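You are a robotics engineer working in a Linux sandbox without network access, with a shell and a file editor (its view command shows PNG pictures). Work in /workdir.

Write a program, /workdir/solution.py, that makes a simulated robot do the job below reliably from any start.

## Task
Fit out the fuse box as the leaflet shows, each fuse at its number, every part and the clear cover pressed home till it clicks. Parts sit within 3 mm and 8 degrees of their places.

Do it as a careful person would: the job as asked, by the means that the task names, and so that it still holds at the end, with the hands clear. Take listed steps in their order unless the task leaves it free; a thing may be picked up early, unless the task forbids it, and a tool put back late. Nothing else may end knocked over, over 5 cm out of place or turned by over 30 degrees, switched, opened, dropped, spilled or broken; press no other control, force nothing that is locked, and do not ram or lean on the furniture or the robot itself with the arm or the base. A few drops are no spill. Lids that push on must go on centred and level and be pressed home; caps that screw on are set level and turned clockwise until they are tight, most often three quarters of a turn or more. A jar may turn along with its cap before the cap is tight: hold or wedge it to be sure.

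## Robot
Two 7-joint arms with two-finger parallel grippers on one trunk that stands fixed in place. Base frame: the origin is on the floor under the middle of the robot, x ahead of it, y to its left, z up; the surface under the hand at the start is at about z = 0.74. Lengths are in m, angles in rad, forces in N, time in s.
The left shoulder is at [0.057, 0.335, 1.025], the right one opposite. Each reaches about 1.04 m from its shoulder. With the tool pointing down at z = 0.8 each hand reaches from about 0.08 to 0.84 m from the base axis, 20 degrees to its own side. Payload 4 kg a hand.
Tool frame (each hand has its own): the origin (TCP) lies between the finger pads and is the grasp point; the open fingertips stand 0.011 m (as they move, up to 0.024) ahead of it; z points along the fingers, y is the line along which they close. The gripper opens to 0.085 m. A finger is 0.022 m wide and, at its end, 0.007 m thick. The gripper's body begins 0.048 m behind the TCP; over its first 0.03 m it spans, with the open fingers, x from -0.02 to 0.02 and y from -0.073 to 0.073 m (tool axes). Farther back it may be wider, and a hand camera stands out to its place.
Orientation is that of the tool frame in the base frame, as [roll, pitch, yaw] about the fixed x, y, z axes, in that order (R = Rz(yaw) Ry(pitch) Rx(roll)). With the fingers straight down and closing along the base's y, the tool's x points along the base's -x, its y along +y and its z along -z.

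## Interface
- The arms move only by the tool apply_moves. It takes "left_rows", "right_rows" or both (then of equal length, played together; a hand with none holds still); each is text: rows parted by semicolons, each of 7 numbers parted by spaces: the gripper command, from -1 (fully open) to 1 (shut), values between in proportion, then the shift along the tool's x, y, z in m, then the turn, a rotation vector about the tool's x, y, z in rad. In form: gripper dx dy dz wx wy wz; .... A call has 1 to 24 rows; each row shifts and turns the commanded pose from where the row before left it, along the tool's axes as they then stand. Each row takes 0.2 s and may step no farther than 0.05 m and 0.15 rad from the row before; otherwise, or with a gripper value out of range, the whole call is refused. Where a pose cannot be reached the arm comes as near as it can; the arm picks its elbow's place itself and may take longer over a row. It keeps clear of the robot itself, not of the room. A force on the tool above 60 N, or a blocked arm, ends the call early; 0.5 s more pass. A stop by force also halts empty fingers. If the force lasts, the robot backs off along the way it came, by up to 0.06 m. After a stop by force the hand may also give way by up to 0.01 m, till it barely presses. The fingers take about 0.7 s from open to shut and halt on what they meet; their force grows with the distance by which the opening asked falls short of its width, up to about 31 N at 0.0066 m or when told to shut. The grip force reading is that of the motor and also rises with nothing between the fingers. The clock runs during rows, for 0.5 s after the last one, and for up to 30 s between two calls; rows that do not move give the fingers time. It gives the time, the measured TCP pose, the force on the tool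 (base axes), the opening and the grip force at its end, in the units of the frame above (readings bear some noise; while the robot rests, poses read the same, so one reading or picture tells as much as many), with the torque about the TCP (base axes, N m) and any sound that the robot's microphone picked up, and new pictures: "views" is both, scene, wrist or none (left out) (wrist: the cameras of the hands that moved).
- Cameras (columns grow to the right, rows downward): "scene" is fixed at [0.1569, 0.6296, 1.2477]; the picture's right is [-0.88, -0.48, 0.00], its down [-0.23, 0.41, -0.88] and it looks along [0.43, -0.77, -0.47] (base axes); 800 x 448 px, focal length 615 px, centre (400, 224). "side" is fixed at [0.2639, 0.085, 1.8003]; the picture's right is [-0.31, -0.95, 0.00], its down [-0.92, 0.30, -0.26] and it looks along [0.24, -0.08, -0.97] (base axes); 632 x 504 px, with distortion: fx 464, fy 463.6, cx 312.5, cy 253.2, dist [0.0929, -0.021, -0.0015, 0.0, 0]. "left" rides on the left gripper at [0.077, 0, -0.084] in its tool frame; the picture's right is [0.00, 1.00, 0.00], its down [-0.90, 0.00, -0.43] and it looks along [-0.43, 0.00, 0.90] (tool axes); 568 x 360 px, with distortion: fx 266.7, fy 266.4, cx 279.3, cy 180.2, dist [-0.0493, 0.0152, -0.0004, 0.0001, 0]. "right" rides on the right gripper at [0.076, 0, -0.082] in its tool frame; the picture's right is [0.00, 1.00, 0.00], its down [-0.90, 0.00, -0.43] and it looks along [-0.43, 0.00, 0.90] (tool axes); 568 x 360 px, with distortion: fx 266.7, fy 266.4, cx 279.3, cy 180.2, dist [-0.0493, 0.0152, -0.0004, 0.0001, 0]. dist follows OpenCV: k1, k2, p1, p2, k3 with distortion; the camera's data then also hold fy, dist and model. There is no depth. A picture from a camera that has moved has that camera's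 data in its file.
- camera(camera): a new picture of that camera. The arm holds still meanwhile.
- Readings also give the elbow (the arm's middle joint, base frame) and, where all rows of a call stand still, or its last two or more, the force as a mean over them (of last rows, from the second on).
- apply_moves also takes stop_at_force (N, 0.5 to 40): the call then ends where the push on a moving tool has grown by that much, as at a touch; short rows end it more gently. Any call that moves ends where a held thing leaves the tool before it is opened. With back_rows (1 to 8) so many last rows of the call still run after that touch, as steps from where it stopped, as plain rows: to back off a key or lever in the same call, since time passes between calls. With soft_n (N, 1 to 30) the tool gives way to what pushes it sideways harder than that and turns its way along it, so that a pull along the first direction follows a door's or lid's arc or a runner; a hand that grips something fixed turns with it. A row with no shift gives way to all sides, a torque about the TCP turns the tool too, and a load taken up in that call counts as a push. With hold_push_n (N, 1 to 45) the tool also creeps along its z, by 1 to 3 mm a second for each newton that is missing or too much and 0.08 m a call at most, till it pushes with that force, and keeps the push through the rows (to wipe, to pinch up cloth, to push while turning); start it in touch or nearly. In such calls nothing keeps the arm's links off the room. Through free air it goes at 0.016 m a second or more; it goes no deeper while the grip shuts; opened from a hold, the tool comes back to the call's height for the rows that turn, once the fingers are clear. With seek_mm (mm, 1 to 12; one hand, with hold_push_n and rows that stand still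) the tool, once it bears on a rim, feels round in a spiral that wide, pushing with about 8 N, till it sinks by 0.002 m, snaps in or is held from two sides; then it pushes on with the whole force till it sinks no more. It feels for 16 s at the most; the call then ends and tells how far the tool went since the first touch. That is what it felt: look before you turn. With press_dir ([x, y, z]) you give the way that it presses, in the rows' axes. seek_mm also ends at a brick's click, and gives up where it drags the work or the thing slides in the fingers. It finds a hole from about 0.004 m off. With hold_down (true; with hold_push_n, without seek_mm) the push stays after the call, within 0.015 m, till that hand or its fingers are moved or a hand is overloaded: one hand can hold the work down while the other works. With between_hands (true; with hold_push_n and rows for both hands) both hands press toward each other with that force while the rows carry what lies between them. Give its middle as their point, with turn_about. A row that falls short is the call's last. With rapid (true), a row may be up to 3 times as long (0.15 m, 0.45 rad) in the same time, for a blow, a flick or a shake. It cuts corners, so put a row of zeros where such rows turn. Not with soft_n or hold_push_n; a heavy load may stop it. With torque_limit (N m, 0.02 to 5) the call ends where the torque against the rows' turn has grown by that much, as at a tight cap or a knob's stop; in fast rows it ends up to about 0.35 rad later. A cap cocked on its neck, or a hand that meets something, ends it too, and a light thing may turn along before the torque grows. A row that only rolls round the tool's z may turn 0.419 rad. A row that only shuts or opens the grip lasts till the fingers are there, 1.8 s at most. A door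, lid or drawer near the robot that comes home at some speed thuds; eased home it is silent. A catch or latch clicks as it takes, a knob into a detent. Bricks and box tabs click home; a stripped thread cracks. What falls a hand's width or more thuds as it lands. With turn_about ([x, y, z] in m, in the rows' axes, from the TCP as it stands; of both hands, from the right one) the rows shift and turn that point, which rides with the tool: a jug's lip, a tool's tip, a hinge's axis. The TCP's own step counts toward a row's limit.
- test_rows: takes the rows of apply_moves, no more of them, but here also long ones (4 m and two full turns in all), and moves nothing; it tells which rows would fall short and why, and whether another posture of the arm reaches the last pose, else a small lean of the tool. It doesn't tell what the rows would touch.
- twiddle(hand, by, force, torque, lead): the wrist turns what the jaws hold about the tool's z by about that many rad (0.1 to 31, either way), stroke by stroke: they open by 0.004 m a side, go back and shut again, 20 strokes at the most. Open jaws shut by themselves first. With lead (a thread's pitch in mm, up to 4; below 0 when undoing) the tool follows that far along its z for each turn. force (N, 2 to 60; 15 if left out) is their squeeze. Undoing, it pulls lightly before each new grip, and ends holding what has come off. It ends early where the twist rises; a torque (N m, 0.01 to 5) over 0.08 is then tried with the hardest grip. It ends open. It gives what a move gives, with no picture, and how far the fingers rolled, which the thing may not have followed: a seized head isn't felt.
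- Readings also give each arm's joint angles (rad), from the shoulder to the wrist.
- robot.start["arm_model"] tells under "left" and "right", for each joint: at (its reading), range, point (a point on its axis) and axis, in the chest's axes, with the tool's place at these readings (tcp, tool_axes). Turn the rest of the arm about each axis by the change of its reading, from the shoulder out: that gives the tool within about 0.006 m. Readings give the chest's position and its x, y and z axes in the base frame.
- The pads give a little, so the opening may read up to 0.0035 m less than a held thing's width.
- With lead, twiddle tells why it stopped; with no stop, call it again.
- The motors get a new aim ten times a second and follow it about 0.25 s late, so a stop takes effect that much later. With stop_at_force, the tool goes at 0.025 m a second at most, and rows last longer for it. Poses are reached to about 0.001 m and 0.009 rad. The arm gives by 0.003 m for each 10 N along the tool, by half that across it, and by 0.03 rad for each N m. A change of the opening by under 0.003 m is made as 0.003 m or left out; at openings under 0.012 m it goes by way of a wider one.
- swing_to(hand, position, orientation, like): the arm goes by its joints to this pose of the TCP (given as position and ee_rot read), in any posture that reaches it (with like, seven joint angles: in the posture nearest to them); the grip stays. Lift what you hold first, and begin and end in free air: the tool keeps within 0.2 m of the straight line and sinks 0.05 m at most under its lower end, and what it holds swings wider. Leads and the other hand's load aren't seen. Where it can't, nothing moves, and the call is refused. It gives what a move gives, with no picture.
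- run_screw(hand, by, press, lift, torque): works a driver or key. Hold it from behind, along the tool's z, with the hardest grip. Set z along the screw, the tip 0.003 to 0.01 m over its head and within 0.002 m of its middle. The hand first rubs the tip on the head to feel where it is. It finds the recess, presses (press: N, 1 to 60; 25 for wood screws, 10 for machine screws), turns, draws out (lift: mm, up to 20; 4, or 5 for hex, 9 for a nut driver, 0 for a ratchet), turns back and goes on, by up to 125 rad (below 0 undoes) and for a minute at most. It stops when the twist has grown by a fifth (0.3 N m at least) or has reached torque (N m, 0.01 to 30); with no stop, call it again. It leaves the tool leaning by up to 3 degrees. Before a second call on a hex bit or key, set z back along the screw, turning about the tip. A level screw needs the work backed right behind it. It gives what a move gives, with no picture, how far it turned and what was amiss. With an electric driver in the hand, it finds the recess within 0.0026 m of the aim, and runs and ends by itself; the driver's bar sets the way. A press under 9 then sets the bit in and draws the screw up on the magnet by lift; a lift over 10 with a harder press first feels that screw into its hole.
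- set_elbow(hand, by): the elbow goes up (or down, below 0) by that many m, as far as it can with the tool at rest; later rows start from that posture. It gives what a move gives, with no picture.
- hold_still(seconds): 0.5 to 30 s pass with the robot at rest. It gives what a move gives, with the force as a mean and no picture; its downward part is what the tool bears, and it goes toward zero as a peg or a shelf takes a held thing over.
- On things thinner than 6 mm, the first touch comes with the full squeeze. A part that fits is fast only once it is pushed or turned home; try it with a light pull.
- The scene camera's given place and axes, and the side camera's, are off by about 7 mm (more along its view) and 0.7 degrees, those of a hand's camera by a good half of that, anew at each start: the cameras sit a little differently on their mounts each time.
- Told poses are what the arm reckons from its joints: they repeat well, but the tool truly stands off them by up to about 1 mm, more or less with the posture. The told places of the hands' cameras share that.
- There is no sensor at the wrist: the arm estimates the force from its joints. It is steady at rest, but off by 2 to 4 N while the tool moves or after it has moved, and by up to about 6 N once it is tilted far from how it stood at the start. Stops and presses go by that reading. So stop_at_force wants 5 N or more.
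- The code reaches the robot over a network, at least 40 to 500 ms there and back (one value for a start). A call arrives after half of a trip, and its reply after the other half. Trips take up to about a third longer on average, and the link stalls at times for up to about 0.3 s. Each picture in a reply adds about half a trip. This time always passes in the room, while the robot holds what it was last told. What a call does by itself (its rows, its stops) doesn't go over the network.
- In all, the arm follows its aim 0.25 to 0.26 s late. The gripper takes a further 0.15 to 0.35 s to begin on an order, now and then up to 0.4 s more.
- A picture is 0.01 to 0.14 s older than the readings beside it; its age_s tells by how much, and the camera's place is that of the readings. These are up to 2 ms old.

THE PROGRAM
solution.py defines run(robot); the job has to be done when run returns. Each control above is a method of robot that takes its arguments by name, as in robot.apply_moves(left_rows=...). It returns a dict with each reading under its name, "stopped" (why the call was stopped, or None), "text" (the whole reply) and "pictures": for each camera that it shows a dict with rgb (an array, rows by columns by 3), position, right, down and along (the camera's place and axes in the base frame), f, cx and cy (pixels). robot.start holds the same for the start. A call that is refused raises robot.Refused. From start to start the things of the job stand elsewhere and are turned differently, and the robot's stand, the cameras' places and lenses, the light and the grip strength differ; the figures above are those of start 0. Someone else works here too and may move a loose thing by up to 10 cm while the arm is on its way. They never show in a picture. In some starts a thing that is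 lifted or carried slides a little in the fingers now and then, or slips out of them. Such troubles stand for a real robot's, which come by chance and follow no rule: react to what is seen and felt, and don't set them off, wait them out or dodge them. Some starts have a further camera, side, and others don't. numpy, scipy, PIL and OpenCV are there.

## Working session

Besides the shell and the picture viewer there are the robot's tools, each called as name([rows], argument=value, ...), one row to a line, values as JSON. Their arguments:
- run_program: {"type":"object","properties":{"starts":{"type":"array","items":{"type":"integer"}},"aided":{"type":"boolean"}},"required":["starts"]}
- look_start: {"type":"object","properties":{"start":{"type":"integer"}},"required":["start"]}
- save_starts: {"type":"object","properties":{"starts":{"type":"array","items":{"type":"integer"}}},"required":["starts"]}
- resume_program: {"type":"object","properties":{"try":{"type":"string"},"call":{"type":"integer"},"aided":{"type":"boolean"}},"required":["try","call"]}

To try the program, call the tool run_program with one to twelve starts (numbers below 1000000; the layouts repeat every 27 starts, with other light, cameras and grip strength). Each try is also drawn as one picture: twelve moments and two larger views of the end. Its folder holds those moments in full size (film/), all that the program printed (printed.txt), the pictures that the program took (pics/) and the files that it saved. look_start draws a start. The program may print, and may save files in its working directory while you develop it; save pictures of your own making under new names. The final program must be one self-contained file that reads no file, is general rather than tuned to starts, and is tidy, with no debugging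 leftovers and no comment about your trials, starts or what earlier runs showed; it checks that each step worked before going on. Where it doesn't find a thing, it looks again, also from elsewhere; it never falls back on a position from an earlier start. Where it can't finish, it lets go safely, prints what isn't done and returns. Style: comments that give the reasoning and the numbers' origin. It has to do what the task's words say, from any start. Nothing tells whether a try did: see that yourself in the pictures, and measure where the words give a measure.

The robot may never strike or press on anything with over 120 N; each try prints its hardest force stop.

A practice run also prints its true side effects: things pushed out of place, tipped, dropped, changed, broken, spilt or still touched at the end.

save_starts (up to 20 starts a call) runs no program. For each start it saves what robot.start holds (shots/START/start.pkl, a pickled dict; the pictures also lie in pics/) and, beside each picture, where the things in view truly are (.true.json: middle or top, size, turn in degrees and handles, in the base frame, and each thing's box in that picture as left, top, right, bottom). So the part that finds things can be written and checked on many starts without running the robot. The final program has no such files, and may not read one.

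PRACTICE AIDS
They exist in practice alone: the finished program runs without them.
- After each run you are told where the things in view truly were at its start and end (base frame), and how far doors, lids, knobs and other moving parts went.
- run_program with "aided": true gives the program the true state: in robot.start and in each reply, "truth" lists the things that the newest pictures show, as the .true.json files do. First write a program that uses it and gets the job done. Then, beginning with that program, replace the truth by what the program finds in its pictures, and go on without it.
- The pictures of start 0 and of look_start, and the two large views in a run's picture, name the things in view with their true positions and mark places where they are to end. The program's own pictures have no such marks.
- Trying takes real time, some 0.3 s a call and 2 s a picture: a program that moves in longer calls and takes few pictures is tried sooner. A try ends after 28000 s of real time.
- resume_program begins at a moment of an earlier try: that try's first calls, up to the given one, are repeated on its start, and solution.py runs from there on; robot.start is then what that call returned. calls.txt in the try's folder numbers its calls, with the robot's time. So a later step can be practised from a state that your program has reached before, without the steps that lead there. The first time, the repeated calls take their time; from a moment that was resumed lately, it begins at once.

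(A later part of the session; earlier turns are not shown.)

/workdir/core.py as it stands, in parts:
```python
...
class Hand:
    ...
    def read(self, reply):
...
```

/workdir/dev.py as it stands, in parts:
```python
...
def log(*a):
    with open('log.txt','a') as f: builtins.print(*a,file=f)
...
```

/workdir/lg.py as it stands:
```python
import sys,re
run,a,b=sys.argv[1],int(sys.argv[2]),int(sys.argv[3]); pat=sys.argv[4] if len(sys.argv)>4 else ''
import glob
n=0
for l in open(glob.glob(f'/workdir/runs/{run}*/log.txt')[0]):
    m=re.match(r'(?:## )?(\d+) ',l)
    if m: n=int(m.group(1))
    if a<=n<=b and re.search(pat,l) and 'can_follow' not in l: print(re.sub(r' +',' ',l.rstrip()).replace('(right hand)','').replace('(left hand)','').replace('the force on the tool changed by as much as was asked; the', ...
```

```bash
cd /workdir && cat src/g_grips.py src/f_bench.py
```

```text
# ---------------------------------------------------------------- ways to grip

# The parts lie on their sides and go in upright. The hand can lean about 60 degrees with its camera
# on top before it meets the table, so it picks at 60 and is left with 30 for putting in.
SEATING_LEAN = 30 * DEG
BACK_OFF = frame(-Z * 0.055)        # from here the grasp point is in the middle of the hand's picture
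SIDE_ROOM = 6 * MM                  # between each open finger and the part


def seating_grip(kind):
    """The tool's pose in the frame of a part that is to be put in. For a part that lies with its y
    axis down, one corner of each fingertip is on the table."""
    tool = pointing_down((0, 0, 0), np.pi / 2, 0 if kind is COVER else SEATING_LEAN)
    corner = np.array([0, PAD_HALF_WIDTH if kind is COVER else kind.thickness / 2, kind.grip - kind.height / 2])
    return shifted(tool, corner - place(tool, (-PAD_HALF_WIDTH, 0, tip_reach(kind.width))))


def ready_pose(kind, middle, axes):
    """A part's pose as seating_grip wants it, from its middle and its level axes."""
    return frame(middle) @ axes @ (UPRIGHT if kind is COVER else FLAT @ HALF_TURN)


def cant(kind, poses):
    """How far each pose is tilted from lying flat or, for the cover, from standing."""
    up = poses[..., 2, :3]
    level = up[..., 2] if kind is COVER else np.hypot(up[..., 0], up[..., 1]) if kind is FLASHER else np.abs(up[..., 1])
    return np.arccos(np.clip(level, -1, 1))


def laying_leans(kind, held):
    """(cost, lean) for the two best leans of the hand for putting down what it holds like this.
    A part that is let go within 45 degrees of flat topples flat."""
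    leans = np.arange(-60, 46, 2.5)
    cants = cant(kind, frame(turn=np.outer(np.pi - leans * DEG, Y)) @ held) / DEG
    costs = np.where(cants < 45, cants / 10, 7) + np.abs(leans) / 30
    gentle = np.where(np.abs(leans) <= max(0, abs(leans[costs.argmin()]) - 20), costs, np.inf)
    return [(costs[k], leans[k] * DEG) for k in {costs.argmin(), gentle.argmin()}]


def level_pose(part):
    """The part's pose; for the flasher, which is round, the one whose x axis is level."""
    roll = np.arctan2(-part.pose[2, 0], part.pose[2, 1]) if part.kind is FLASHER else 0
    return part.pose @ frame(turn=Z * roll)


def holds(part, hand, failed):
    """For each direction from which the hand could pinch two opposite faces of the part: the costs
    and the tool's poses for several places and depths, the part's width, and its span between the fingers."""
    kind, pose = part.kind, level_pose(part)
    cloud = place(pose, kind.cloud)
    low, high = np.sort(kind.body.moved(pose).corners()[:, 2])[[0, -1]]
    # The fingertips go down to the body's lowest point, or less far: 22 mm of pad, or two thirds of a tall part.
    asides, lifts = grid(np.array([0, -4, 4, -8, 8, -11, 11]) * MM, np.array([0.3, 1.5, 3, 5, 8, 12]) * MM).T
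    levels = max(low, high - max(0.022, 0.64 * (high - low))) + lifts
    care = 1 + len(failed)
    for axis, flip in itertools.product(range(3), (-1, 1)):
        across = flip * pose[:3, axis]
        along = cloud @ across
        width, faces = np.ptp(along), [cloud[side * along > (side * along).max() - 0.1 * MM] for side in (-1, 1)]
        if abs(across[2]) > 0.72 or width > FULL_OPENING - 3 * SIDE_ROOM:
            continue
        down, upright = unit(across * across[2] - Z), frame(part.middle)
        upright[:3, :3] = np.transpose([np.cross(across, down), across, down])
        for lean in (0, -20, 20, -40, 40):
            square = upright @ frame(turn=Y * lean * DEG)
            effort = min(laying_leans(kind, inverse(square) @ pose))[0] / care + abs(lean) / 60 + (axis == 2)
            # Beside a wall or far out, the hand may have to come askew. The squeeze then turns the part.
            for skew, tilt in grid((0, -18, 18, -35, 35), (0, -12, 12)):
                tool = frame(part.middle, Z * skew * DEG) @ shifted(square, -part.middle) @ frame(turn=X * tilt * DEG)
                spans = place(inverse(tool), kind.shape.moved(pose).corners())[:, 1]
                if not hand.in_reach(tool, -0.01) or np.ptp(spans) > FULL_OPENING - 2 * SIDE_ROOM:
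                    continue
                ends = spans.min() - 2 * SIDE_ROOM, spans.max() + 2 * SIDE_ROOM
                tips = place(tool, grid((-PAD_HALF_WIDTH, PAD_HALF_WIDTH), ends, [0]))
                depths = (levels - tips[:, 2].min() - asides * tool[2, 0]) / tool[2, 2]
                # A good grip has much of each face under its pad, and evenly about the part's middle.
                shares, offset = 1, 0
                for x, _, z in (place(inverse(tool), face).T for face in faces):
                    inside = (np.abs(x - asides[:, None]) < PAD_HALF_WIDTH) & (z < depths[:, None] - 0.5 * MM)
                    shares = np.minimum(shares, inside.mean(1) * max(1, np.ptp(x) / (2 * PAD_HALF_WIDTH)))
                    offset = offset + inside @ x / np.maximum(inside.sum(1), 1) / 2
                again = sum(abs(old[:3, 1] @ tool[:3, 1]) > 0.9 and old[:3, 2] @ tool[:3, 2] > 0.96 for old in failed)
                costs = (np.interp(shares, (0.1, 0.35, 1), (9, 3.3, 0)) + np.abs(offset) / (4 * MM)
                         + effort + abs(skew) / 14 + abs(tilt) / 8 + 2 * again / care)
                tools = tool @ frame(np.c_[asides, np.full(len(asides), sum(ends) / 2), depths - tip_reach(width)])
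                fit = ((shares > (0.6 if kind is FLASHER else 0.45 if axis == 2 else 0.12))
                       & hand.in_reach(tools, 3 * MM) & hand.in_reach(tools @ BACK_OFF, 3 * MM))
                if fit.any():
                    yield costs[fit], tools[fit], width, np.ptp(spans)


def fetching_grips(part, hand, obstacles, failed):
    """(cost, tool pose, opening) of the best grips that are clear of the obstacles, cheapest first.
    Those that are like one of the failed tool poses cost more, and with each failure here a firm hold
    and room for the fingers count for more against an easy way to lay the part down."""
    near, grips = obstacles.near(part.middle, 0.3), []
    failed = [old for old in failed if np.linalg.norm(old[:3, 3] - part.middle) < 0.05]
    for costs, tools, width, span in sorted(holds(part, hand, failed), key=lambda hold: hold[0].min()):
        if len(grips) == 16 and costs.min() > grips[-1][0]:
            break
        best = (np.inf,)
        # Room between the fingers and the part, room round the fingers (mm), and the cost of having so little.
        for inside, outside, narrow in ((6, 4, 0), (4.5, 2.5, 0.6), (3, 1.5, 1.6), (2, 0.5, 3.2)):
            opening, narrow = span + 2 * inside * MM, narrow * (1 + len(failed) / 2)
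            shape = finger_shape(opening, width).grown(np.array([outside, outside, 0]) * MM) + HAND_BODY.grown(2 * MM)
            totals = np.where(shape.gaps(tools, near, MM) > 0, costs + narrow, np.inf)
            best = min(best, (totals.min(), tools[totals.argmin()], opening), key=lambda grip: grip[0])
            if best[0] < costs.min() + narrow + 0.6:
                break
        if np.isfinite(best[0]):
            grips = sorted([*grips, best], key=lambda grip: grip[0])[:16]
    return grips


# ---------------------------------------------------------------- the bench

LEAFLET_WIDTH, LEAFLET_HEIGHT, LEAFLET_LEAN = 0.424, 0.30, 25 * DEG
# The leaflet's steps in order: what goes in, the middle of its socket's top, and how far above
# that the part's foot is when it is home (mm).
STEPS = [*zip((BLACK_RELAY, WHITE_RELAY, WHITE_RELAY, BLACK_RELAY), RELAY_SOCKETS, [-4.4] * 4),
         (FLASHER, FLASHER_SLOT, 0.7), (IGNITER, IGNITER_SOCKET, 2), (DIODE, DIODE_SLOT, 2),
         *zip((FUSES[amps] for amps in (30, 15, 10, 5, 20, 10, 3, 15)), FUSE_SLOTS, [0.7] * 8),
         (COVER, (0, 0, 0), -6.5)]


class Step:
    """A step of the leaflet: what goes in, and the pose at which that is home."""

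    def __init__(self, kind, home):
        self.kind, self.home = kind, home
        self.done, self.attempts = False, 0
        self.blocked = False    # something was felt to lie on the socket
        self.grip = None        # while a part is left in the socket unchecked: the tool's pose, and the part's in it


class Bench:
    """All that is known of the table: the box with what is in it, the leaflet and the loose parts."""

    def __init__(self, box):
        self.box, self.table = box, box[2, 3] - BOX_HEIGHT
        self.leaflet, self.loose = Shape(), []
        self.steps = [Step(kind, box @ frame(np.array(socket) * MM + Z * (foot * MM + kind.height / 2)))
                      for kind, socket, foot in STEPS]

    @property
    def seated(self):
        return [step for step in self.steps if step.done]

    @property
    def unseated(self):
        """The kind of each part that is still to go in."""
        return [step.kind for step in self.steps if not step.done]

    def tick(self, step):
        step.done = True
        self.loose = [part for part in self.loose if part.kind in self.unseated]

    def furniture(self):
        """All that stays in place on the table."""
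        parts = (step.kind.body.moved(step.home) for step in self.seated)
        return sum(parts, (HARDWARE + RACKS).moved(self.box)) + self.leaflet

    def fixtures(self):
        return self.furniture() + TABLE_TOP.moved(self.box)

    def clutter(self, but=None):
        return sum((part.shape() for part in self.loose if part is not but), Shape())

    def lookalikes(self, view, colour):
        """The known things that may show this colour."""
        known = [(shape.moved(self.box), colours) for shape, colours in BOX_LOOKS]
        known += [(step.kind.body.moved(step.home), step.kind.colours | NEUTRAL) for step in self.seated]
        return sum((shape for shape, colours in known if colour in colours), view.fingers + self.leaflet).grown(1.2 * MM)

    def find_leaflet(self, views):
        """Finds its lower edge: the longest straight line behind the box where wood gives way to paper."""
        xs, ys = np.arange(self.box[0, 3] + 0.125, 1.05, 2 * MM), np.arange(-0.7, 0.7, 4 * MM)
        points = []
        for view in views:
            wood, paper = (view.plan(view.shows(names), frame(Z * TABLE), xs, ys) > 0.5
                           for names in (dict(wood=1), dict(white=1, grey=1)))
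            rows, columns = np.nonzero(wood[:-4] & paper[2:-2] & paper[4:])
            edge = np.c_[xs[rows + 1], ys[columns], np.full(len(rows), TABLE)]
            points.append(edge[view.sees(edge)])
        points, lines = np.concatenate(points), []
        for yaw in np.arange(-30, 30, 0.5) * DEG:
            local = place(frame(turn=-Z * yaw), points)
            counts, bounds = np.histogram(local[:, 0], np.arange(0.3, 1.4, 4 * MM))
            lines.append((counts.max(), yaw, local[np.abs(local[:, 0] - bounds[counts.argmax()] - 2 * MM) < 4 * MM]))
        count, yaw, line = max(lines, key=lambda entry: entry[0])
        if count < 50:
            return False
        # Of the points on that line, those of the leaflet are the most that its width can span.
        along = np.sort(line[:, 1])
        ends = np.searchsorted(along, along + LEAFLET_WIDTH + 4 * MM)
        first = (ends - np.arange(len(along))).argmax()
        a, b = along[first], along[ends[first] - 1]
        foot = frame(turn=Z * yaw) @ frame((np.median(line[:, 0]), (a + b) / 2, TABLE))
        half = max(LEAFLET_WIDTH - (b - a) / 2, LEAFLET_WIDTH / 2) + 3 * MM
        # It stands like a tent, so all that is behind its face counts as solid.
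        face = foot @ frame(turn=Y * LEAFLET_LEAN) @ frame((0.11, 0, LEAFLET_HEIGHT / 2))
        self.leaflet = Shape(face, (0.11, half, LEAFLET_HEIGHT / 2))
        return True

    def blobs(self, view, wanted):
        """The kind and place of each patch in the view that has a kind's colour, about its size
        and, but for the wanted kind, wood round it."""
        pitch = 2 * MM
        xs, ys = (np.arange(-0.3, 0.3, pitch) + at for at in view.eye[:2])
        points = np.stack(np.meshgrid(xs, ys, TABLE, indexing="ij"), -1)[:, :, 0]
        spots = np.float32(view.pixels(points))
        inside = ((spots > 1) & (spots < view.size - 2)).all(-1)
        plans = {name: cv2.remap(view.shows({name: 1}), spots, None, cv2.INTER_LINEAR) * inside for name in MATERIALS}
        wood = plans.pop("wood")
        for name, plan in plans.items():
            shown = plan > 0.05
            plan[shown] *= ~self.lookalikes(view, name).grown(MM).hides(points[shown], view.eye)
        for kind in dict.fromkeys(self.unseated):
            colour = sum(plans[name] * weight for name, weight in kind.colours.items())
            core = np.ones((int(kind.size.min() * 0.45 / pitch) + 1,) * 2)
            _, labels, stats, centres = cv2.connectedComponentsWithStats(
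                cv2.morphologyEx(np.uint8(colour > 0.42), cv2.MORPH_OPEN, core))
            faces = np.prod(kind.size) / kind.size
            areas = stats[:, cv2.CC_STAT_AREA] * pitch ** 2
            least = faces.max() if kind is COVER or kind is FLASHER else faces.min()
            for label in np.flatnonzero((0.35 * least < areas) & (areas < 2 * faces.sum())):
                patch = labels == label
                near, far = (cv2.dilate(np.uint8(patch), np.ones((size, size))) for size in (5, 15))
                on_wood = kind is wanted or wood[far > near].mean() > 0.2
                if colour[patch].mean() - 2 * colour[far > near].mean() < 0.45 or not on_wood:
                    continue
                column, row = centres[label]
                ray = np.array([[xs[0] + row * pitch, ys[0] + column * pitch, TABLE]]) - view.eye
                raised = self.fixtures().moved(frame(Z * max(kind.size.min() / 2, 5 * MM)))
                middle = view.eye + ray[0] * raised.depths(view.eye, ray).min(initial=1)
                if view.faces(middle) and TABLE_AREA.moved(self.box).near(middle, 0).poses.size:
                    yield kind, middle

    def notice(self, views, but=None, wanted=None):
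        """Brings the list of loose parts up to date with these views. A wanted kind may also claim
        what has passed for another kind so far; a close look has to settle that."""
        for part in [part for part in self.loose if part is not but]:
            sights = [Sight(view, part.kind, part.middle, self) for view in views if view.faces(part.middle)]
            area, quality = part.standing_out(sights) if sights else (0, 1)
            if area > 0.6 * part.area and quality < 0.4:
                self.loose.remove(part)

        def claims(kind):
            return [part for part in self.loose if kind is not wanted or part.kind is kind or part.inspected]

        found = []
        blobs = [(view, kind, middle) for view in views for kind, middle in self.blobs(view, wanted)]
        for view, kind, middle in sorted(blobs, key=lambda blob: blob[0].rating(blob[2])):
            known = claims(kind) + [part for part in found if part.kind is kind and part.quality > PLAUSIBLE]
            if not any(part.shape().near(middle, 4 * MM).poses.size or part.shape().hides(middle[None], view.eye)[0]
                       for part in known):
                found.append(Part(kind, middle, views, self))
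        # Where two guesses claim one patch, the one that explains more of it wins.
        for part in sorted(found, key=lambda part: -part.score):
            if part.quality > PLAUSIBLE and not any(map(part.overlaps, claims(part.kind))):
                if any(map(part.overlaps, self.loose)):
                    part.doubt()
                self.loose.append(part)

    def settle(self, part, views):
        """Replaces a guess by what these close views show in its place. Gives that part, or None."""
        self.loose.remove(part)
        if not any(view.faces(part.middle) for view in views):
            return None
        rivals = [kind for group in LOOKALIKES if part.kind in group for kind in group if kind in self.unseated]
        guesses = [Part(kind, part.middle, views, self) for kind in rivals if len(rivals) > 1] or [part]
        kind = max(guesses, key=lambda guess: (guess.quality > PLAUSIBLE, guess.score)).kind
        found = Part(kind, part.middle, views, self, careful=True)
        if found.quality > PLAUSIBLE and np.linalg.norm((found.middle - part.middle)[:2]) < 1.3 * kind.radius:
            self.loose = [other for other in self.loose if not found.overlaps(other)] + [found]
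        else:
            found = None
        self.notice(views, found)
        return found
```

```bash
cd /workdir && python lg.py 039_start130 325 625 | grep -v "look$" | grep -v "locate/inspect r" | cut -c1-165 | awk '/##|new|gone|inspected|insert|press|REFUSED|untwist|take_back|grope/'
```

```text
325 483s press r 1 [614.6 -69.3 829.8] w0.0 F [-1. 1. 2.]
326 485s press/push r 6 16 [612.7 -70.1 821. ] w0.0 F [ 1. 1. 15.]
327 486s press/rise r 2 [612. -69.9 864.3] w0.0 F [-1. 1. 1.]
## 327 t=486 cpu=76 real=839 black relay is home
 inspected flasher -> flasher [ 536.9 -542.1 754.2] flat head 87 cant 0 q 0.89 cr 0 roll 41
 new flasher [416.3 102. 754.1] flat head -14 cant 2 q 0.94 cr 0 roll 13
 inspected flasher -> flasher [416.4 102.7 754.1] flat head -13 cant 0 q 0.88 cr 0 roll 44
376 572s put_in/insert/first_reached r 16 [420.1 -7.5 842.7] w0.0 F [0. 1. 1.] foot [-134.7 17.4 37.5] in row 16 : the held thing left the tool; the commanded pose i
## 376 t=572 cpu=95 real=991 flasher: it slipped out of the fingers
 new flasher [452. -18. 754.1] flat head 125 cant 2 q 0.87 cr 0 roll 82
 inspected flasher -> flasher [451.3 -17. 754.1] flat head 122 cant 0 q 0.87 cr 0 roll 54
 new flasher [416.7 131.4 754.1] flat head -16 cant 2 q 0.93 cr 0 roll -41
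 inspected flasher -> flasher [417. 131.7 754.1] flat head -12 cant 0 q 0.89 cr 0 roll 48
435 657s put_in/insert/first_reached/park r 15 [ 435.7 -500.3 984.5] w28.1 F [0. 2. 1.] foot [-100.5 -486.8 178.6] [ 0.5 0.7 1.5 1.7 2.5 -1.4 -2.4] el 1.35
436 661s put_in/insert/first_reached/park/untwist r swing_to [ 676.5 -627.3 1064.2] w28.1 F [-1. 2. 1.] foot [ 162.6 -619.9 280.8] [ 0.1 0.5 1. 1.7 1.7 -0.5 -1.6] el
437 put_in/insert/first_reached/park/untwist swing_to REFUSED it found no way there; nothing moved
## 437 t=661 cpu=109 real=1145 flasher: the right arm refused: it found no way there; nothing moved
 new flasher [416. 103.4 754.1] flat head -16 cant 0 q 0.89 cr 0 roll 2
449 686s park/park/untwist r swing_to [ 677. -625. 1067.4] w36.3 F [-1. 2. 2.] [ 0.2 0.6 1. 1.7 1.6 -0.6 -1.6] el 1.38
450 689s park/park/untwist r swing_to [ 578.9 -744.1 1074.2] w36.3 F [-2. 3. 2.] [-0.1 0.4 0.5 1.7 0.8 0.3 -0.8] el 1.41
451 692s park/park/untwist r swing_to [ 434. -499.2 986.4] w36.3 F [-0. 1. 1.] [-0.4 0.3 0. 1.7 -0. 1.1 0. ] el 1.43
 inspected flasher -> flasher [416.4 105. 754.1] flat head -14 cant 6 q 0.88 cr 0 roll -59
472 726s put_in/insert/first_reached r 16 [423.4 -32.9 830.9] w27.8 F [1. 0. 1.] foot [-106. -4.5 29.1] [-0.2 0.9 -1.1 2.3 -0.9 -0.5 -0.4] el 1.29
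473 729s put_in/insert/first_reached r 11 [ 430.4 -115.3 848.6] w27.8 F [-1. -0. 2.] foot [-110.7 -94.3 41.5] [-0.3 0.8 -1.2 2.3 -1.5 -0.8 -1.5] el 1.32
475 730s put_in/insert r 4 [ 610.5 -115. 847.7] w27.8 F [0. 0. 1.] foot [ 69.1 -94. 40.6] [-0.3 1. -1.2 1.7 -1.8 -0.8 -0.8] el 1.25
476 732s put_in/insert r 3 10 [ 607.4 -115.1 822.6] w27.8 F [-1. -1. 2.] foot [ 66. -94.2 15.5]
477 733s put_in/insert r 1 [ 609.1 -115.2 822.3] w27.8 F [-0. -1. 2.] foot [ 67.8 -94.3 15.2]
478 735s put_in/insert/push r 6 7 [ 609.2 -115.2 820.4] w27.8 F [-2. -2. 7.] foot [ 67.9 -94.3 13.3]
479 736s put_in/insert/push r 6 18 [ 608.9 -114.7 820.2] w27.8 F [-2. -2. 19.] foot [ 68. -93.7 13.2]
480 740s put_in/insert/wiggle/push r 13 18 [ 608.1 -114.5 818.9] w27.8 F [-2. -2. 19.] foot [ 67.4 -93.5 11.9]
481 743s put_in/insert/wiggle/push r 13 18 [ 610. -112.8 816.5] w27.8 F [ 3. 2. 17.] foot [ 69. -91.2 9.5]
482 746s put_in/insert/wiggle/push r 13 18 [ 610.4 -112.7 815.4] w27.8 F [ 6. 4. 18.] foot [ 69.3 -90.6 8.5]
483 749s put_in/insert/wiggle/push r 14 18 [ 610.6 -111.3 814.9] w27.8 F [ 6. 5. 18.] foot [ 70.3 -90.2 8. ]
484 752s put_in/insert/wiggle/push r 13 18 [ 610.4 -110.5 815. ] w27.8 F [ 6. 5. 18.] foot [ 70.3 -89.9 8.1]
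485 756s put_in/insert/wiggle/push r 13 25.2 [ 610.2 -110.7 810. ] w27.8 F [ 8. 6. 22.] foot [ 70.3 -90. 3.1]
486 757s put_in/insert/rise r 2 [ 607.8 -115. 827.8] w27.8 F [ 0. -0. 2.] foot [ 67. -95. 20.7]
487 758s put_in/insert r 5 [ 431.4 -115.1 848.7] w27.8 F [ 1. -1. 2.] foot [-109.7 -94.1 41.6]
## 487 t=758 cpu=117 real=1305 flasher: it does not go in
 new flasher [416.3 97.8 754.1] flat head -14 cant 2 q 0.93 cr 0 roll -35
500 780s park/park/untwist r swing_to [ 434.1 -499.7 986.4] w36.3 F [1. 1. 2.] [-0.4 0.3 0. 1.7 0. 1.1 -0. ] el 1.43
 inspected flasher -> flasher [416.9 100.1 754.1] flat head -12 cant 0 q 0.86 cr 0 roll 58
521 815s put_in/insert/first_reached/park r 15 [ 432.8 -500.9 984.6] w27.4 F [0. 1. 2.] foot [-103.5 -487.2 179.4] [-0.9 0.4 -0.7 1.7 0.3 1.2 -0.3] el 1.42
522 818s put_in/insert/first_reached/park/untwist r swing_to [ 433.5 -499.9 986.5] w27.4 F [0. 1. 2.] foot [-103. -486.4 181.2] [-0.4 0.3 -0. 1.7 0. 1.1 -0. ] el 1.4
## 522 t=818 cpu=125 real=1405 flasher: the arm cannot reach the socket
## 524 t=820 cpu=126 real=1409 flasher: it slipped out of the fingers
 new flasher [ 489.2 -226.2 754.1] flat head -10 cant 1 q 0.87 cr 1 roll -47
 inspected flasher -> flasher [ 489.2 -225.6 753.4] free head -6 cant 0 q 0.90 cr 1 roll -70
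 new flasher [414.8 101.8 754.1] flat head -14 cant 10 q 0.91 cr 0 roll -71
 inspected flasher -> flasher [414.3 101.7 754.1] flat head -12 cant 7 q 0.89 cr 0 roll -73
579 916s put_in/insert/first_reached r 15 [ 431.8 -110.6 848.6] w28.1 F [-1. 2. 0.] foot [-109.4 -93.7 41.3] [ 0.7 0.5 -0.1 2.1 0.9 0.5 1.3] el 1.40
581 918s put_in/insert r 4 [ 609. -109.3 849. ] w28.1 F [-1. 0. 1.] foot [ 67.8 -92.5 41.8] [ 0.4 0.7 -0.2 1.6 0.7 0.7 1.8] el 1.34
582 920s put_in/insert r 3 10 [ 608.5 -111. 822.1] w28.1 F [-0. 1. 1.] foot [ 67.2 -94.4 14.9]
583 920s put_in/insert r 1 [ 608.5 -111. 822.4] w28.1 F [-0. 1. 1.] foot [ 67.2 -94.4 15.2]
584 922s put_in/insert/push r 6 7 [ 609.2 -111.9 818.6] w28.1 F [-0. -1. 7.] foot [ 67.9 -95.5 11.4]
585 924s put_in/insert/push r 6 18 [ 610. -112. 818.1] w28.1 F [-0. -2. 18.] foot [ 69. -95.4 10.9]
586 927s put_in/insert/wiggle/push r 13 18 [ 611.6 -112.8 816.1] w28.1 F [ 4. -2. 18.] foot [ 70.8 -96.2 8.9]
587 930s put_in/insert/wiggle/push r 13 18 [ 611.9 -112.8 814.9] w28.1 F [ 5. -2. 18.] foot [ 71.3 -95.9 7.7]
588 934s put_in/insert/wiggle/push r 13 18 [ 612.2 -112.6 812.2] w27.8 F [ 8. -1. 15.] foot [ 71.9 -95.2 5.1]
589 937s put_in/insert/wiggle/push r 14 18 [ 612.1 -112.6 811.2] w27.8 F [ 8. -2. 17.] foot [ 71.3 -96.4 4.1]
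590 940s put_in/insert/wiggle/push r 13 18 [ 612. -112.5 811. ] w27.8 F [ 8. -1. 16.] foot [ 71.1 -96.6 3.9]
591 943s put_in/insert/wiggle/push r 13 25.2 [ 611.2 -112.2 808.6] w27.8 F [ 8. -2. 24.] foot [ 70.7 -96.2 1.5]
592 945s put_in/insert/rise r 2 [ 607.5 -111.8 825.1] w27.8 F [-0. 2. 1.] foot [ 65.8 -96. 17.9]
593 946s put_in/insert r 1 10 [ 608. -111.3 822.3] w27.8 F [-1. 1. 2.] foot [ 66.8 -94.7 15.1]
594 947s put_in/insert r 1 [ 607.3 -111.8 823. ] w27.8 F [-0. 1. 2.] foot [ 65.9 -95. 15.7]
595 948s put_in/insert/push r 6 7 [ 607.6 -112.1 814.3] w27.8 F [0. 1. 2.] foot [ 66.2 -95.3 7. ]
596 950s put_in/insert/push r 6 18 [ 606. -112.5 808.9] w27.8 F [ 1. -1. 18.] foot [ 65.1 -95.6 1.7]
597 954s put_in/insert/wiggle/push r 13 18 [ 606.1 -112.5 808.9] w27.8 F [-0. -0. 18.] foot [ 65.2 -95.7 1.7]
598 957s put_in/insert/wiggle/push r 13 18 [ 606.3 -112.6 808.8] w27.8 F [ 0. -0. 18.] foot [ 65.4 -95.5 1.6]
599 960s put_in/insert/wiggle/push r 13 18 [ 606.3 -113.2 808.7] w27.8 F [ 1. 0. 18.] foot [ 65.5 -95.6 1.5]
600 963s put_in/insert/wiggle/push r 14 18 [ 607.1 -112.3 808.7] w27.8 F [ 1. -1. 18.] foot [ 66. -95.8 1.5]
601 966s put_in/insert/wiggle/push r 13 18 [ 607.1 -112.2 808.6] w27.8 F [ 0. -2. 19.] foot [ 66. -96.1 1.4]
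602 970s put_in/insert/wiggle/push r 13 25.2 [ 606.9 -112.4 808.6] w27.8 F [ 1. -2. 26.] foot [ 66. -96.3 1.4]
606 975s press/first_reached r 9 [ 614.4 -112.8 855.5] w0.0 F [-0. 0. 2.] [ 0.3 0.9 -0.2 1.2 0.2 1.1 1.1] el 1.30
607 976s press r 1 [ 613.9 -111.3 838. ] w0.0 F [-1. 1. 5.]
608 978s press/push r 6 16 [ 613.4 -110.6 837.7] w0.0 F [-3. 1. 17.]
609 979s press/rise r 2 [ 614.9 -111.4 882. ] w0.0 F [0. 1. 2.]
610 980s press r 1 [ 614. -111.9 837.9] w0.0 F [1. 2. 4.]
611 981s press/push r 6 30 [ 613.9 -110. 837.7] w0.0 F [-2. 2. 30.]
612 982s press/rise r 2 [ 614. -111.3 879.3] w0.0 F [0. 0. 2.]
613 983s press r 1 [ 614.4 -112.1 837.8] w0.0 F [1. 1. 5.]
614 985s press/push r 6 30 [ 614.4 -110.5 837.6] w0.0 F [ 0. 2. 30.]
615 986s press/rise r 2 [ 614.6 -112. 878.9] w0.0 F [-0. 0. 2.]
616 989s take_back r 10 [ 609.3 -110.1 856.6] w35.9 F [0. 1. 2.]
617 991s take_back r 11 7 [ 609.6 -110.5 816.4] w35.9 F [0. 1. 1.]
618 993s take_back r 1 [ 610.1 -111.2 816.8] w28.1 F [ 0. -2. 3.]
619 994s take_back/draw_up r 1 14 [ 609.2 -110.5 827.7] w28.1 F [-0. 0. 0.]
620 995s take_back/draw_up/rise r 2 [ 610. -111.1 867.1] w28.1 F [0. 0. 1.]
## 620 t=995 cpu=149 real=1681 flasher: it did not click home
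```

```bash
cd /workdir && cat > tmp/fl.py <<'EOF'
import glob,re,sys
for f in sorted(glob.glob('runs/03[4579]_start*/log.txt')):
    L=open(f).read().split('\n'); out=[]; roll=None; w=0; ins=False
    for l in L:
        m=re.search(r'track True flasher.*roll (-?\d+)',l)
        if m: roll=int(m.group(1)); w=0
        if 'wiggle' in l: w+=1
        m=re.search(r'## .* flasher(.*)',l)
        if m and roll is not None:
            out.append(f"{roll}:w{w}:{m.group(1)[1:22].strip()}"); w=0
    print(f[5:17],' | '.join(out))
EOF
python tmp/fl.py; cat src/c_see.py | sed -n 1,140p
```

```text
034_start55/ -62:w3:is home
034_start56/ 53:w0:is home
034_start58/ 8:w0:is home
034_start60/ -14:w1:is home
034_start61/ -1:w0:is home
034_start62/ 3:w0:it does not lie as w | 38:w2:is home
034_start63/ -2:w0:it slipped out of th | 8:w0:is home
034_start64/ -13:w0:is home
034_start68/ 12:w0:is home
034_start74/ 33:w0:is home
034_start77/ -12:w1:is home
034_start80/ 6:w3:is home
035_start100 88:w0:is home
035_start102 -5:w0:[ 14.8 -94.   41.2] | -5:w0:dropped on purpose
035_start81/ 69:w0:[ 19.7 -94.7  41.5] | 69:w0:dropped on purpose
035_start84/ 25:w0:it slipped out of th
035_start86/ -15:w0:is home
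035_start92/ -8:w0:[  1.9 -94.1  41.1] | -8:w0:dropped on purpose | 76:w0:the fingers met some | -81:w0:the fingers met some | -82:w0:the fingers met some | 26:w0:the fingers did not | 26:w0:it does not lie as w | 26:w0:it does not lie as w | 25:w0:the fingers did not | 25:w0:it does not lie as w | -83:w0:the fingers met some
035_start93/ 
035_start94/ 
035_start96/ 9:w0:is home
035_start97/ -27:w2:is home
035_start98/ 19:w0:is home
035_start99/ 8:w0:is home
037_start103 32:w0:is home
037_start105 10:w1:is home
037_start106 11:w0:is home
037_start107 -14:w0:is home
039_start118 -14:w0:is home
039_start119 12:w0:is home
039_start120 -9:w1:is home
039_start122 -3:w0:is home
039_start123 -12:w0:is home
039_start128 32:w0:the arm cannot reach | 27:w4:is home
039_start129 8:w0:is home
039_start130 44:w0:it slipped out of th | 48:w0:the right arm refuse | -59:w6:it does not go in | 58:w0:the arm cannot reach | 58:w0:it slipped out of th | -73:w12:it did not click hom | -88:w4:is home
039_start131 11:w0:is home
039_start132 -11:w0:is home
039_start133 -22:w0:is home
039_start134 -13:w0:is home


# ---------------------------------------------------------------- pictures

# Each material as a line from shade to glint in log(R/G), log(B/G) and log brightness, all taken
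# against the table's wood in the same picture, which cancels the camera's colour cast.
MATERIALS = {
    "wood": [(0.03, -0.03, -0.9), (0, 0, -0.3), (-0.06, 0.09, -0.3), (0, 0, 0), (0.02, -0.07, 0.25), (-0.03, 0, 0.65)],
    "black": [(-0.02, 0.08, -1.9), (-0.09, 0.17, -1.35), (-0.23, 0.38, -1.6), (-0.23, 0.38, -0.5)],
    "grey": [(-0.16, 0.25, -0.38), (-0.2, 0.3, -0.3), (-0.23, 0.35, 0.25)],
    "white": [(-0.22, 0.33, 0.45), (-0.22, 0.35, 1.1)],
    "green": [(-1.3, -0.55, -0.9), (-0.9, -0.25, -0.2), (-0.5, 0.1, 0.4)],
    "blue": [(-1.1, 1.05, -0.7), (-0.8, 1.0, -0.1), (-0.38, 0.65, 0.6)],
    "purple": [(0.3, 0.9, -0.7), (0.38, 1.2, 0.1), (0, 0.66, 0.55)],
    "red": [(1.3, 0.25, -0.7), (0.9, 0.36, -0.15), (0.15, 0.36, 0.45)],
    "brown": [(0.27, -0.14, -0.7), (0.22, -0.04, -0.3), (0.14, 0.14, 0)],
    "orange": [(0.32, -0.75, -0.3), (0.24, -0.4, 0.15), (0.15, -0.1, 0.4), (0, 0.2, 0.67)],
    "yellow": [(-0.1, -1.8, -0.5), (-0.11, -1.1, 0.15), (-0.13, -0.35, 0.6), (-0.16, -0.1, 0.8)]}
NEUTRAL = dict(black=1, grey=1, white=1)
METAL = NEUTRAL | dict(wood=0.25)       # bright pins often mirror the wood


class View:
    """A picture from a hand's camera, with the lens and the pose that belong to it."""

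    def __init__(self, picture, hand):
        self.rgb = np.uint8(picture["rgb"])
        self.size = np.array(self.rgb.shape[1::-1])
        self.focal = np.array([picture["f"], picture.get("fy", picture["f"])])
        self.centre = np.array([picture["cx"], picture["cy"]])
        self.dist = np.array(picture.get("dist", np.zeros(5)), float)
        axes = np.transpose([picture["right"], picture["down"], picture["along"]])
        self.told = frame(picture["position"] - hand.bias, Rotation.from_matrix(axes).as_rotvec())
        self.hand, self.tool = hand, hand.pose
        self.fingers = (finger_shape(hand.opening).grown(0.7 * MM) + PALM).moved(hand.pose)
        self.slack = np.zeros(6)    # how far the arm truly stood off its told pose

    @property
    def pose(self):
        return nudged(nudged(self.told, self.hand.mount), self.slack)

    @property
    def eye(self):
        return self.pose[:3, 3]

    def pixels(self, points):
        local = place(inverse(self.pose), points)
        # Points behind the camera or far out of view are kept out of the picture.
        flat = np.clip(local[..., :2] / np.maximum(local[..., 2:], 1e-6), -2, 2)
        x, y = flat[..., 0], flat[..., 1]
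        k1, k2, p1, p2, k3 = self.dist
        r2 = x * x + y * y
        swell = 1 + r2 * (k1 + r2 * (k2 + r2 * k3))
        bent = np.stack([x * swell + 2 * p1 * x * y + p2 * (r2 + 2 * x * x),
                         y * swell + 2 * p2 * x * y + p1 * (r2 + 2 * y * y)], -1)
        return bent * self.focal + self.centre

    def rays(self, pixels):
        flat = (np.reshape(pixels, (-1, 1, 2)) - self.centre) / self.focal
        flat = cv2.undistortPoints(flat, np.eye(3), self.dist).reshape(-1, 2)
        return np.c_[flat, np.ones(len(flat))] @ self.pose[:3, :3].T

    def on_level(self, pixels, z):
        """Where the rays of these pixels meet the level plane at height z."""
        rays = self.rays(pixels)
        return self.eye + rays * ((z - self.eye[2]) / np.minimum(rays[:, 2:], -1e-3))

    def sees(self, points, screen=Shape(), border=6):
        """Whether each point is in the picture and hidden neither by this hand nor by the screen."""
        pixels = self.pixels(points)
        inside = ((pixels > border) & (pixels < self.size - 1 - border)).all(-1)
        return inside & ~(self.fingers + screen).hides(points, self.eye)

    def faces(self, point):
        """Whether the point is in the picture, near and seen from above: within 0.5 m and 55 degrees."""
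        ray, pixel = self.eye - point, self.pixels(point)
        return ((pixel > 8) & (pixel < self.size - 8)).all() and np.linalg.norm(ray) < min(0.5, ray[2] / 0.57)

    def rating(self, point):
        """Less is better: the point's distance, and more for each of its neighbours that is out of sight."""
        return np.linalg.norm(self.eye - point) + (~self.sees(point + grid(*[(-0.015, 0.015)] * 2, [0]))).sum() * 0.1

    def colours(self, pixels):
        rows, columns = pixels[..., 1], pixels[..., 0]
        return np.stack([map_coordinates(self.rgb[..., k], [rows, columns], float, order=1, mode="nearest")
                         for k in range(3)], -1)

    def plan(self, image, pose, xs, ys):
        """An image as it falls on the x-y plane of a pose: a row for each x, a column for each y."""
        points = np.stack(np.meshgrid(xs, ys, 0, indexing="ij"), -1)[:, :, 0]
        return cv2.remap(image, np.float32(self.pixels(place(pose, points))), None, cv2.INTER_LINEAR,
                         borderMode=cv2.BORDER_REPLICATE)

    def materials(self):
        """For each material, how likely each pixel shows it, from 0 to 255."""
        red, green, blue = np.moveaxis(np.log(cv2.GaussianBlur(np.float32(self.rgb), (0, 0), 0.6) + 3), -1, 0)
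        tones = np.stack([red - green, blue - green, (red + green + blue) / 3], -1).reshape(-1, 3)
        wood = np.float32([0.24, -0.38, 4.45])      # as an uncast camera shows it
        like_wood = (np.abs(tones - wood) < (0.14, 0.18, 0.6)).all(1)
        wood = np.median(tones[like_wood], 0) if like_wood.mean() > 0.03 else wood
        weights = np.float32([1, 0.75, 0.3])        # shading changes brightness most and red least
        tones, gaps = (tones - wood) * weights, []
        for knots in MATERIALS.values():
            knots, gap = np.float32(knots) * weights, np.inf
            for a, b in zip(knots, knots[1:]):
                off = tones - a
                share = np.clip(off @ (b - a) / ((b - a) @ (b - a)), 0, 1)
                off -= share[:, None] * (b - a)
                gap = np.minimum(gap, np.einsum("ij,ij->i", off, off))
            gaps.append(np.sqrt(gap))
        likes = np.exp((np.min(gaps, 0) - gaps) / 0.03)
        return dict(zip(MATERIALS, np.uint8(255 * likes / likes.sum(0)).reshape(-1, *red.shape)))

    def shows(self, colours):
        """How well each pixel suits these materials, each of which has a weight up to 1."""
        return sum(self.materials[name] * np.float32(weight / 255) for name, weight in colours.items())


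class Edges:
    """Points on a model's edges, each with the edge's direction, the way out of the model, and
    whether it is brighter (1) or darker (-1) inside than outside (0: not known)."""

    def __init__(self, table):
        self.table = np.reshape(table, (-1, 10))
        self.points, self.along, self.out = self.table[:, :3], self.table[:, 3:6], self.table[:, 6:9]
        self.sign = self.table[:, 9]

    @staticmethod
    def line(a, b, out, sign=0, pitch=1.5 * MM):
        # The last 0.8 mm at each end are left out, since the blur rounds the corners.
        length = np.linalg.norm(b - a)
        count = int(np.clip((length - 1.6 * MM) / pitch + 1, 1, 24))
        along = (b - a) / length
        steps = ((np.arange(count) + 0.5) / count - 0.5) * max(length - 1.6 * MM, 0)
        return [np.r_[(a + b) / 2 + along * step, along, out, sign] for step in steps]

    @classmethod
    def rim(cls, x, y, z, half_x, half_y, sign):
        """A level rectangle, in mm."""
```

```bash
cd /workdir && python lg.py 039_start119 1040 1147 | grep -v "look$" | cut -c1-165 | awk '/##|new|gone|inspected|insert|press|REFUSED|track|take r|take_back|grope/'
```

```text
 track True cover [723. 342.6 754.1] up head 164 cant 0 q 0.87 cr 0 moved [-0. -0. 0.] 0.1
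 new cover [417.4 111.6 753.9] up head 165 cant 0 q 0.93 cr 0
 track True cover [417.8 112.5 753.9] up head 165 cant 0 q 0.93 cr 0 moved [0.4 0.9 0. ] 0.3
1067 1874s put_in/pick/take r 1 [417.8 112. 778.9] w30.8 F [ 2. 1. -1.]
1071 1878s put_in/insert/first_reached r 2 [437.3 81.5 855.6] w30.8 F [-1. 0. 2.] foot [-109.7 0.6 45.7] [ 1. 0.8 0.4 1.4 -0.3 1. -2.2] el 1.32
1073 1880s put_in/insert r 3 [547. 81.9 856.8] w30.8 F [1. 1. 1.] foot [ 0.1 1.1 46.9] [ 0.8 1. 0.4 1. -0.3 1.2 -2.1] el 1.27
1074 1882s put_in/insert r 3 10 [546.7 79.6 828.2] w30.8 F [0. 1. 1.] foot [-0.1 -1.3 18.3]
1075 1883s put_in/insert r 1 [546.5 81.7 829.1] w30.8 F [-0. -1. 0.] foot [-0.2 0.8 19.2]
1076 1885s put_in/insert/push r 6 7 [546. 81.5 816.6] w30.8 F [ 1. 0. -0.] foot [-0.8 0.6 6.7]
1077 1887s put_in/insert/push r 6 24 [544.5 80. 810.3] w30.8 F [-1. 1. 25.] foot [-1.4 -0.8 0.4]
1078 1890s put_in/insert/wiggle/push r 13 24 [544.5 80. 810.2] w30.8 F [-1. 0. 25.] foot [-1.4 -0.7 0.3]
1079 1894s put_in/insert/wiggle/push r 13 33.599999999999994 [544. 79.9 809.5] w31.3 F [-4. -1. 36.] foot [-1.8 -0.5 -0.4]
1080 1895s put_in/insert/rise r 2 [544.1 79.5 828.5] w31.3 F [ 1. 0. -0.] foot [-2.7 -1.5 18.6]
1081 1897s put_in/insert r 4 [436.8 81.2 855.3] w31.3 F [1. 0. 1.] foot [-110. 0.3 45.4]
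## 1081 t=1897 cpu=147 real=3189 cover: it does not go in
 new cover [416.7 111.8 753.9] up head 165 cant 0 q 0.93 cr 0
 track True cover [416.4 111.8 753.9] up head 165 cant 0 q 0.93 cr 0 moved [-0.4 -0. 0. ] 0.3
1097 1922s put_in/pick/take r 1 [416.2 111.5 779.4] w30.8 F [2. 1. 1.]
1101 1927s put_in/insert/first_reached r 2 [437. 81.4 856.6] w30.8 F [0. 0. 0.] foot [-110.1 0.6 46.2] [ 1. 0.8 0.4 1.4 -0.3 1.1 -2.2] el 1.32
1103 1928s put_in/insert r 3 [546.5 80.1 855.5] w30.8 F [1. 0. 1.] foot [-0.4 -1. 45.1] [ 0.9 1. 0.4 1. -0.3 1.3 -2.1] el 1.26
1104 1930s put_in/insert r 3 10 [546.8 80.9 829.6] w30.8 F [0. 1. 3.] foot [-0. -0.2 19.2]
1105 1932s put_in/insert r 1 [546.9 80.8 830. ] w30.8 F [0. 1. 3.] foot [ 0.1 -0.4 19.6]
1106 1934s put_in/insert/push r 6 7 [546.3 81.3 821. ] w30.8 F [1. 0. 1.] foot [-0.5 0.1 10.6]
1107 1936s put_in/insert/push r 6 24 [544.1 79.6 811.1] w30.8 F [-1. -0. 23.] foot [-2. -1.3 0.7]
1108 1939s put_in/insert/wiggle/push r 13 24 [544. 79.5 810.9] w30.8 F [-2. -0. 26.] foot [-2.1 -1.1 0.5]
1109 1942s put_in/insert/wiggle/push r 13 33.599999999999994 [543.5 80. 809.9] w31.3 F [-3. -2. 37.] foot [-2.3 -0.2 -0.5]
1110 1944s put_in/insert/rise r 2 [542.6 78.9 827.9] w31.3 F [1. 1. 1.] foot [-4.3 -2. 17.5]
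1111 1945s put_in/insert r 4 [437.1 80.8 856.3] w31.3 F [ 1. 0. -0.] foot [-109.6 -0.2 45.9]
## 1111 t=1945 cpu=148 real=3272 cover: it does not go in
 new cover [416. 111.3 753.9] up head 165 cant 0 q 0.93 cr 0
 track True cover [415.6 110.9 753.9] up head 165 cant 0 q 0.93 cr 0 moved [-0.4 -0.4 0. ] 0.1
1128 1976s put_in/pick/take r 1 [414.8 111.3 779.8] w31.3 F [0. 1. 1.]
1132 1980s put_in/insert/first_reached r 2 [435.9 82. 856.2] w31.3 F [1. 2. 1.] foot [-110.7 0.6 45.4] [ 1.1 0.8 0.5 1.4 -0.4 1.1 -2.1] el 1.32
1134 1982s put_in/insert r 3 [547.6 81.3 855.7] w31.3 F [ 2. 1. -1.] foot [ 0.7 -0.2 44.9] [ 0.9 1. 0.5 1. -0.4 1.3 -2. ] el 1.26
1135 1983s put_in/insert r 3 10 [546.4 82.2 830.4] w31.3 F [1. 0. 1.] foot [-0.5 0.6 19.6]
1136 1984s put_in/insert r 1 [546.6 81.3 829.1] w31.3 F [1. 0. 1.] foot [-0.3 -0.2 18.3]
1137 1986s put_in/insert/push r 6 7 [545.6 81.9 817.4] w31.3 F [1. 0. 1.] foot [-1.3 0.4 6.6]
1138 1988s put_in/insert/push r 6 24 [547.1 81.3 803.6] w30.8 F [10. 7. 16.] foot [ 0.8 -0.1 -7.2] heard: snap
1142 1993s press/first_reached r 1 [547.8 80.9 841.1] w0.0 F [ 0. -0. 2.] [ 0.9 1. 0.5 1. -0.4 1.3 -2. ] el 1.25
1143 1994s press r 1 [546.3 81.7 822.6] w0.0 F [ 2. -1. 1.]
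1144 1996s press/push r 6 16 [545.9 79.8 815.4] w0.0 F [ 2. 1. 16.]
1145 1998s press/rise r 2 [545.4 79.8 859.8] w0.0 F [1. 2. 1.]
## 1145 t=1998 cpu=150 real=3353 cover is home
## 1145 t=1998 cpu=150 real=3353 All parts are fitted and have clicked home.
## 1147 t=2002 cpu=150 real=3358 end
```

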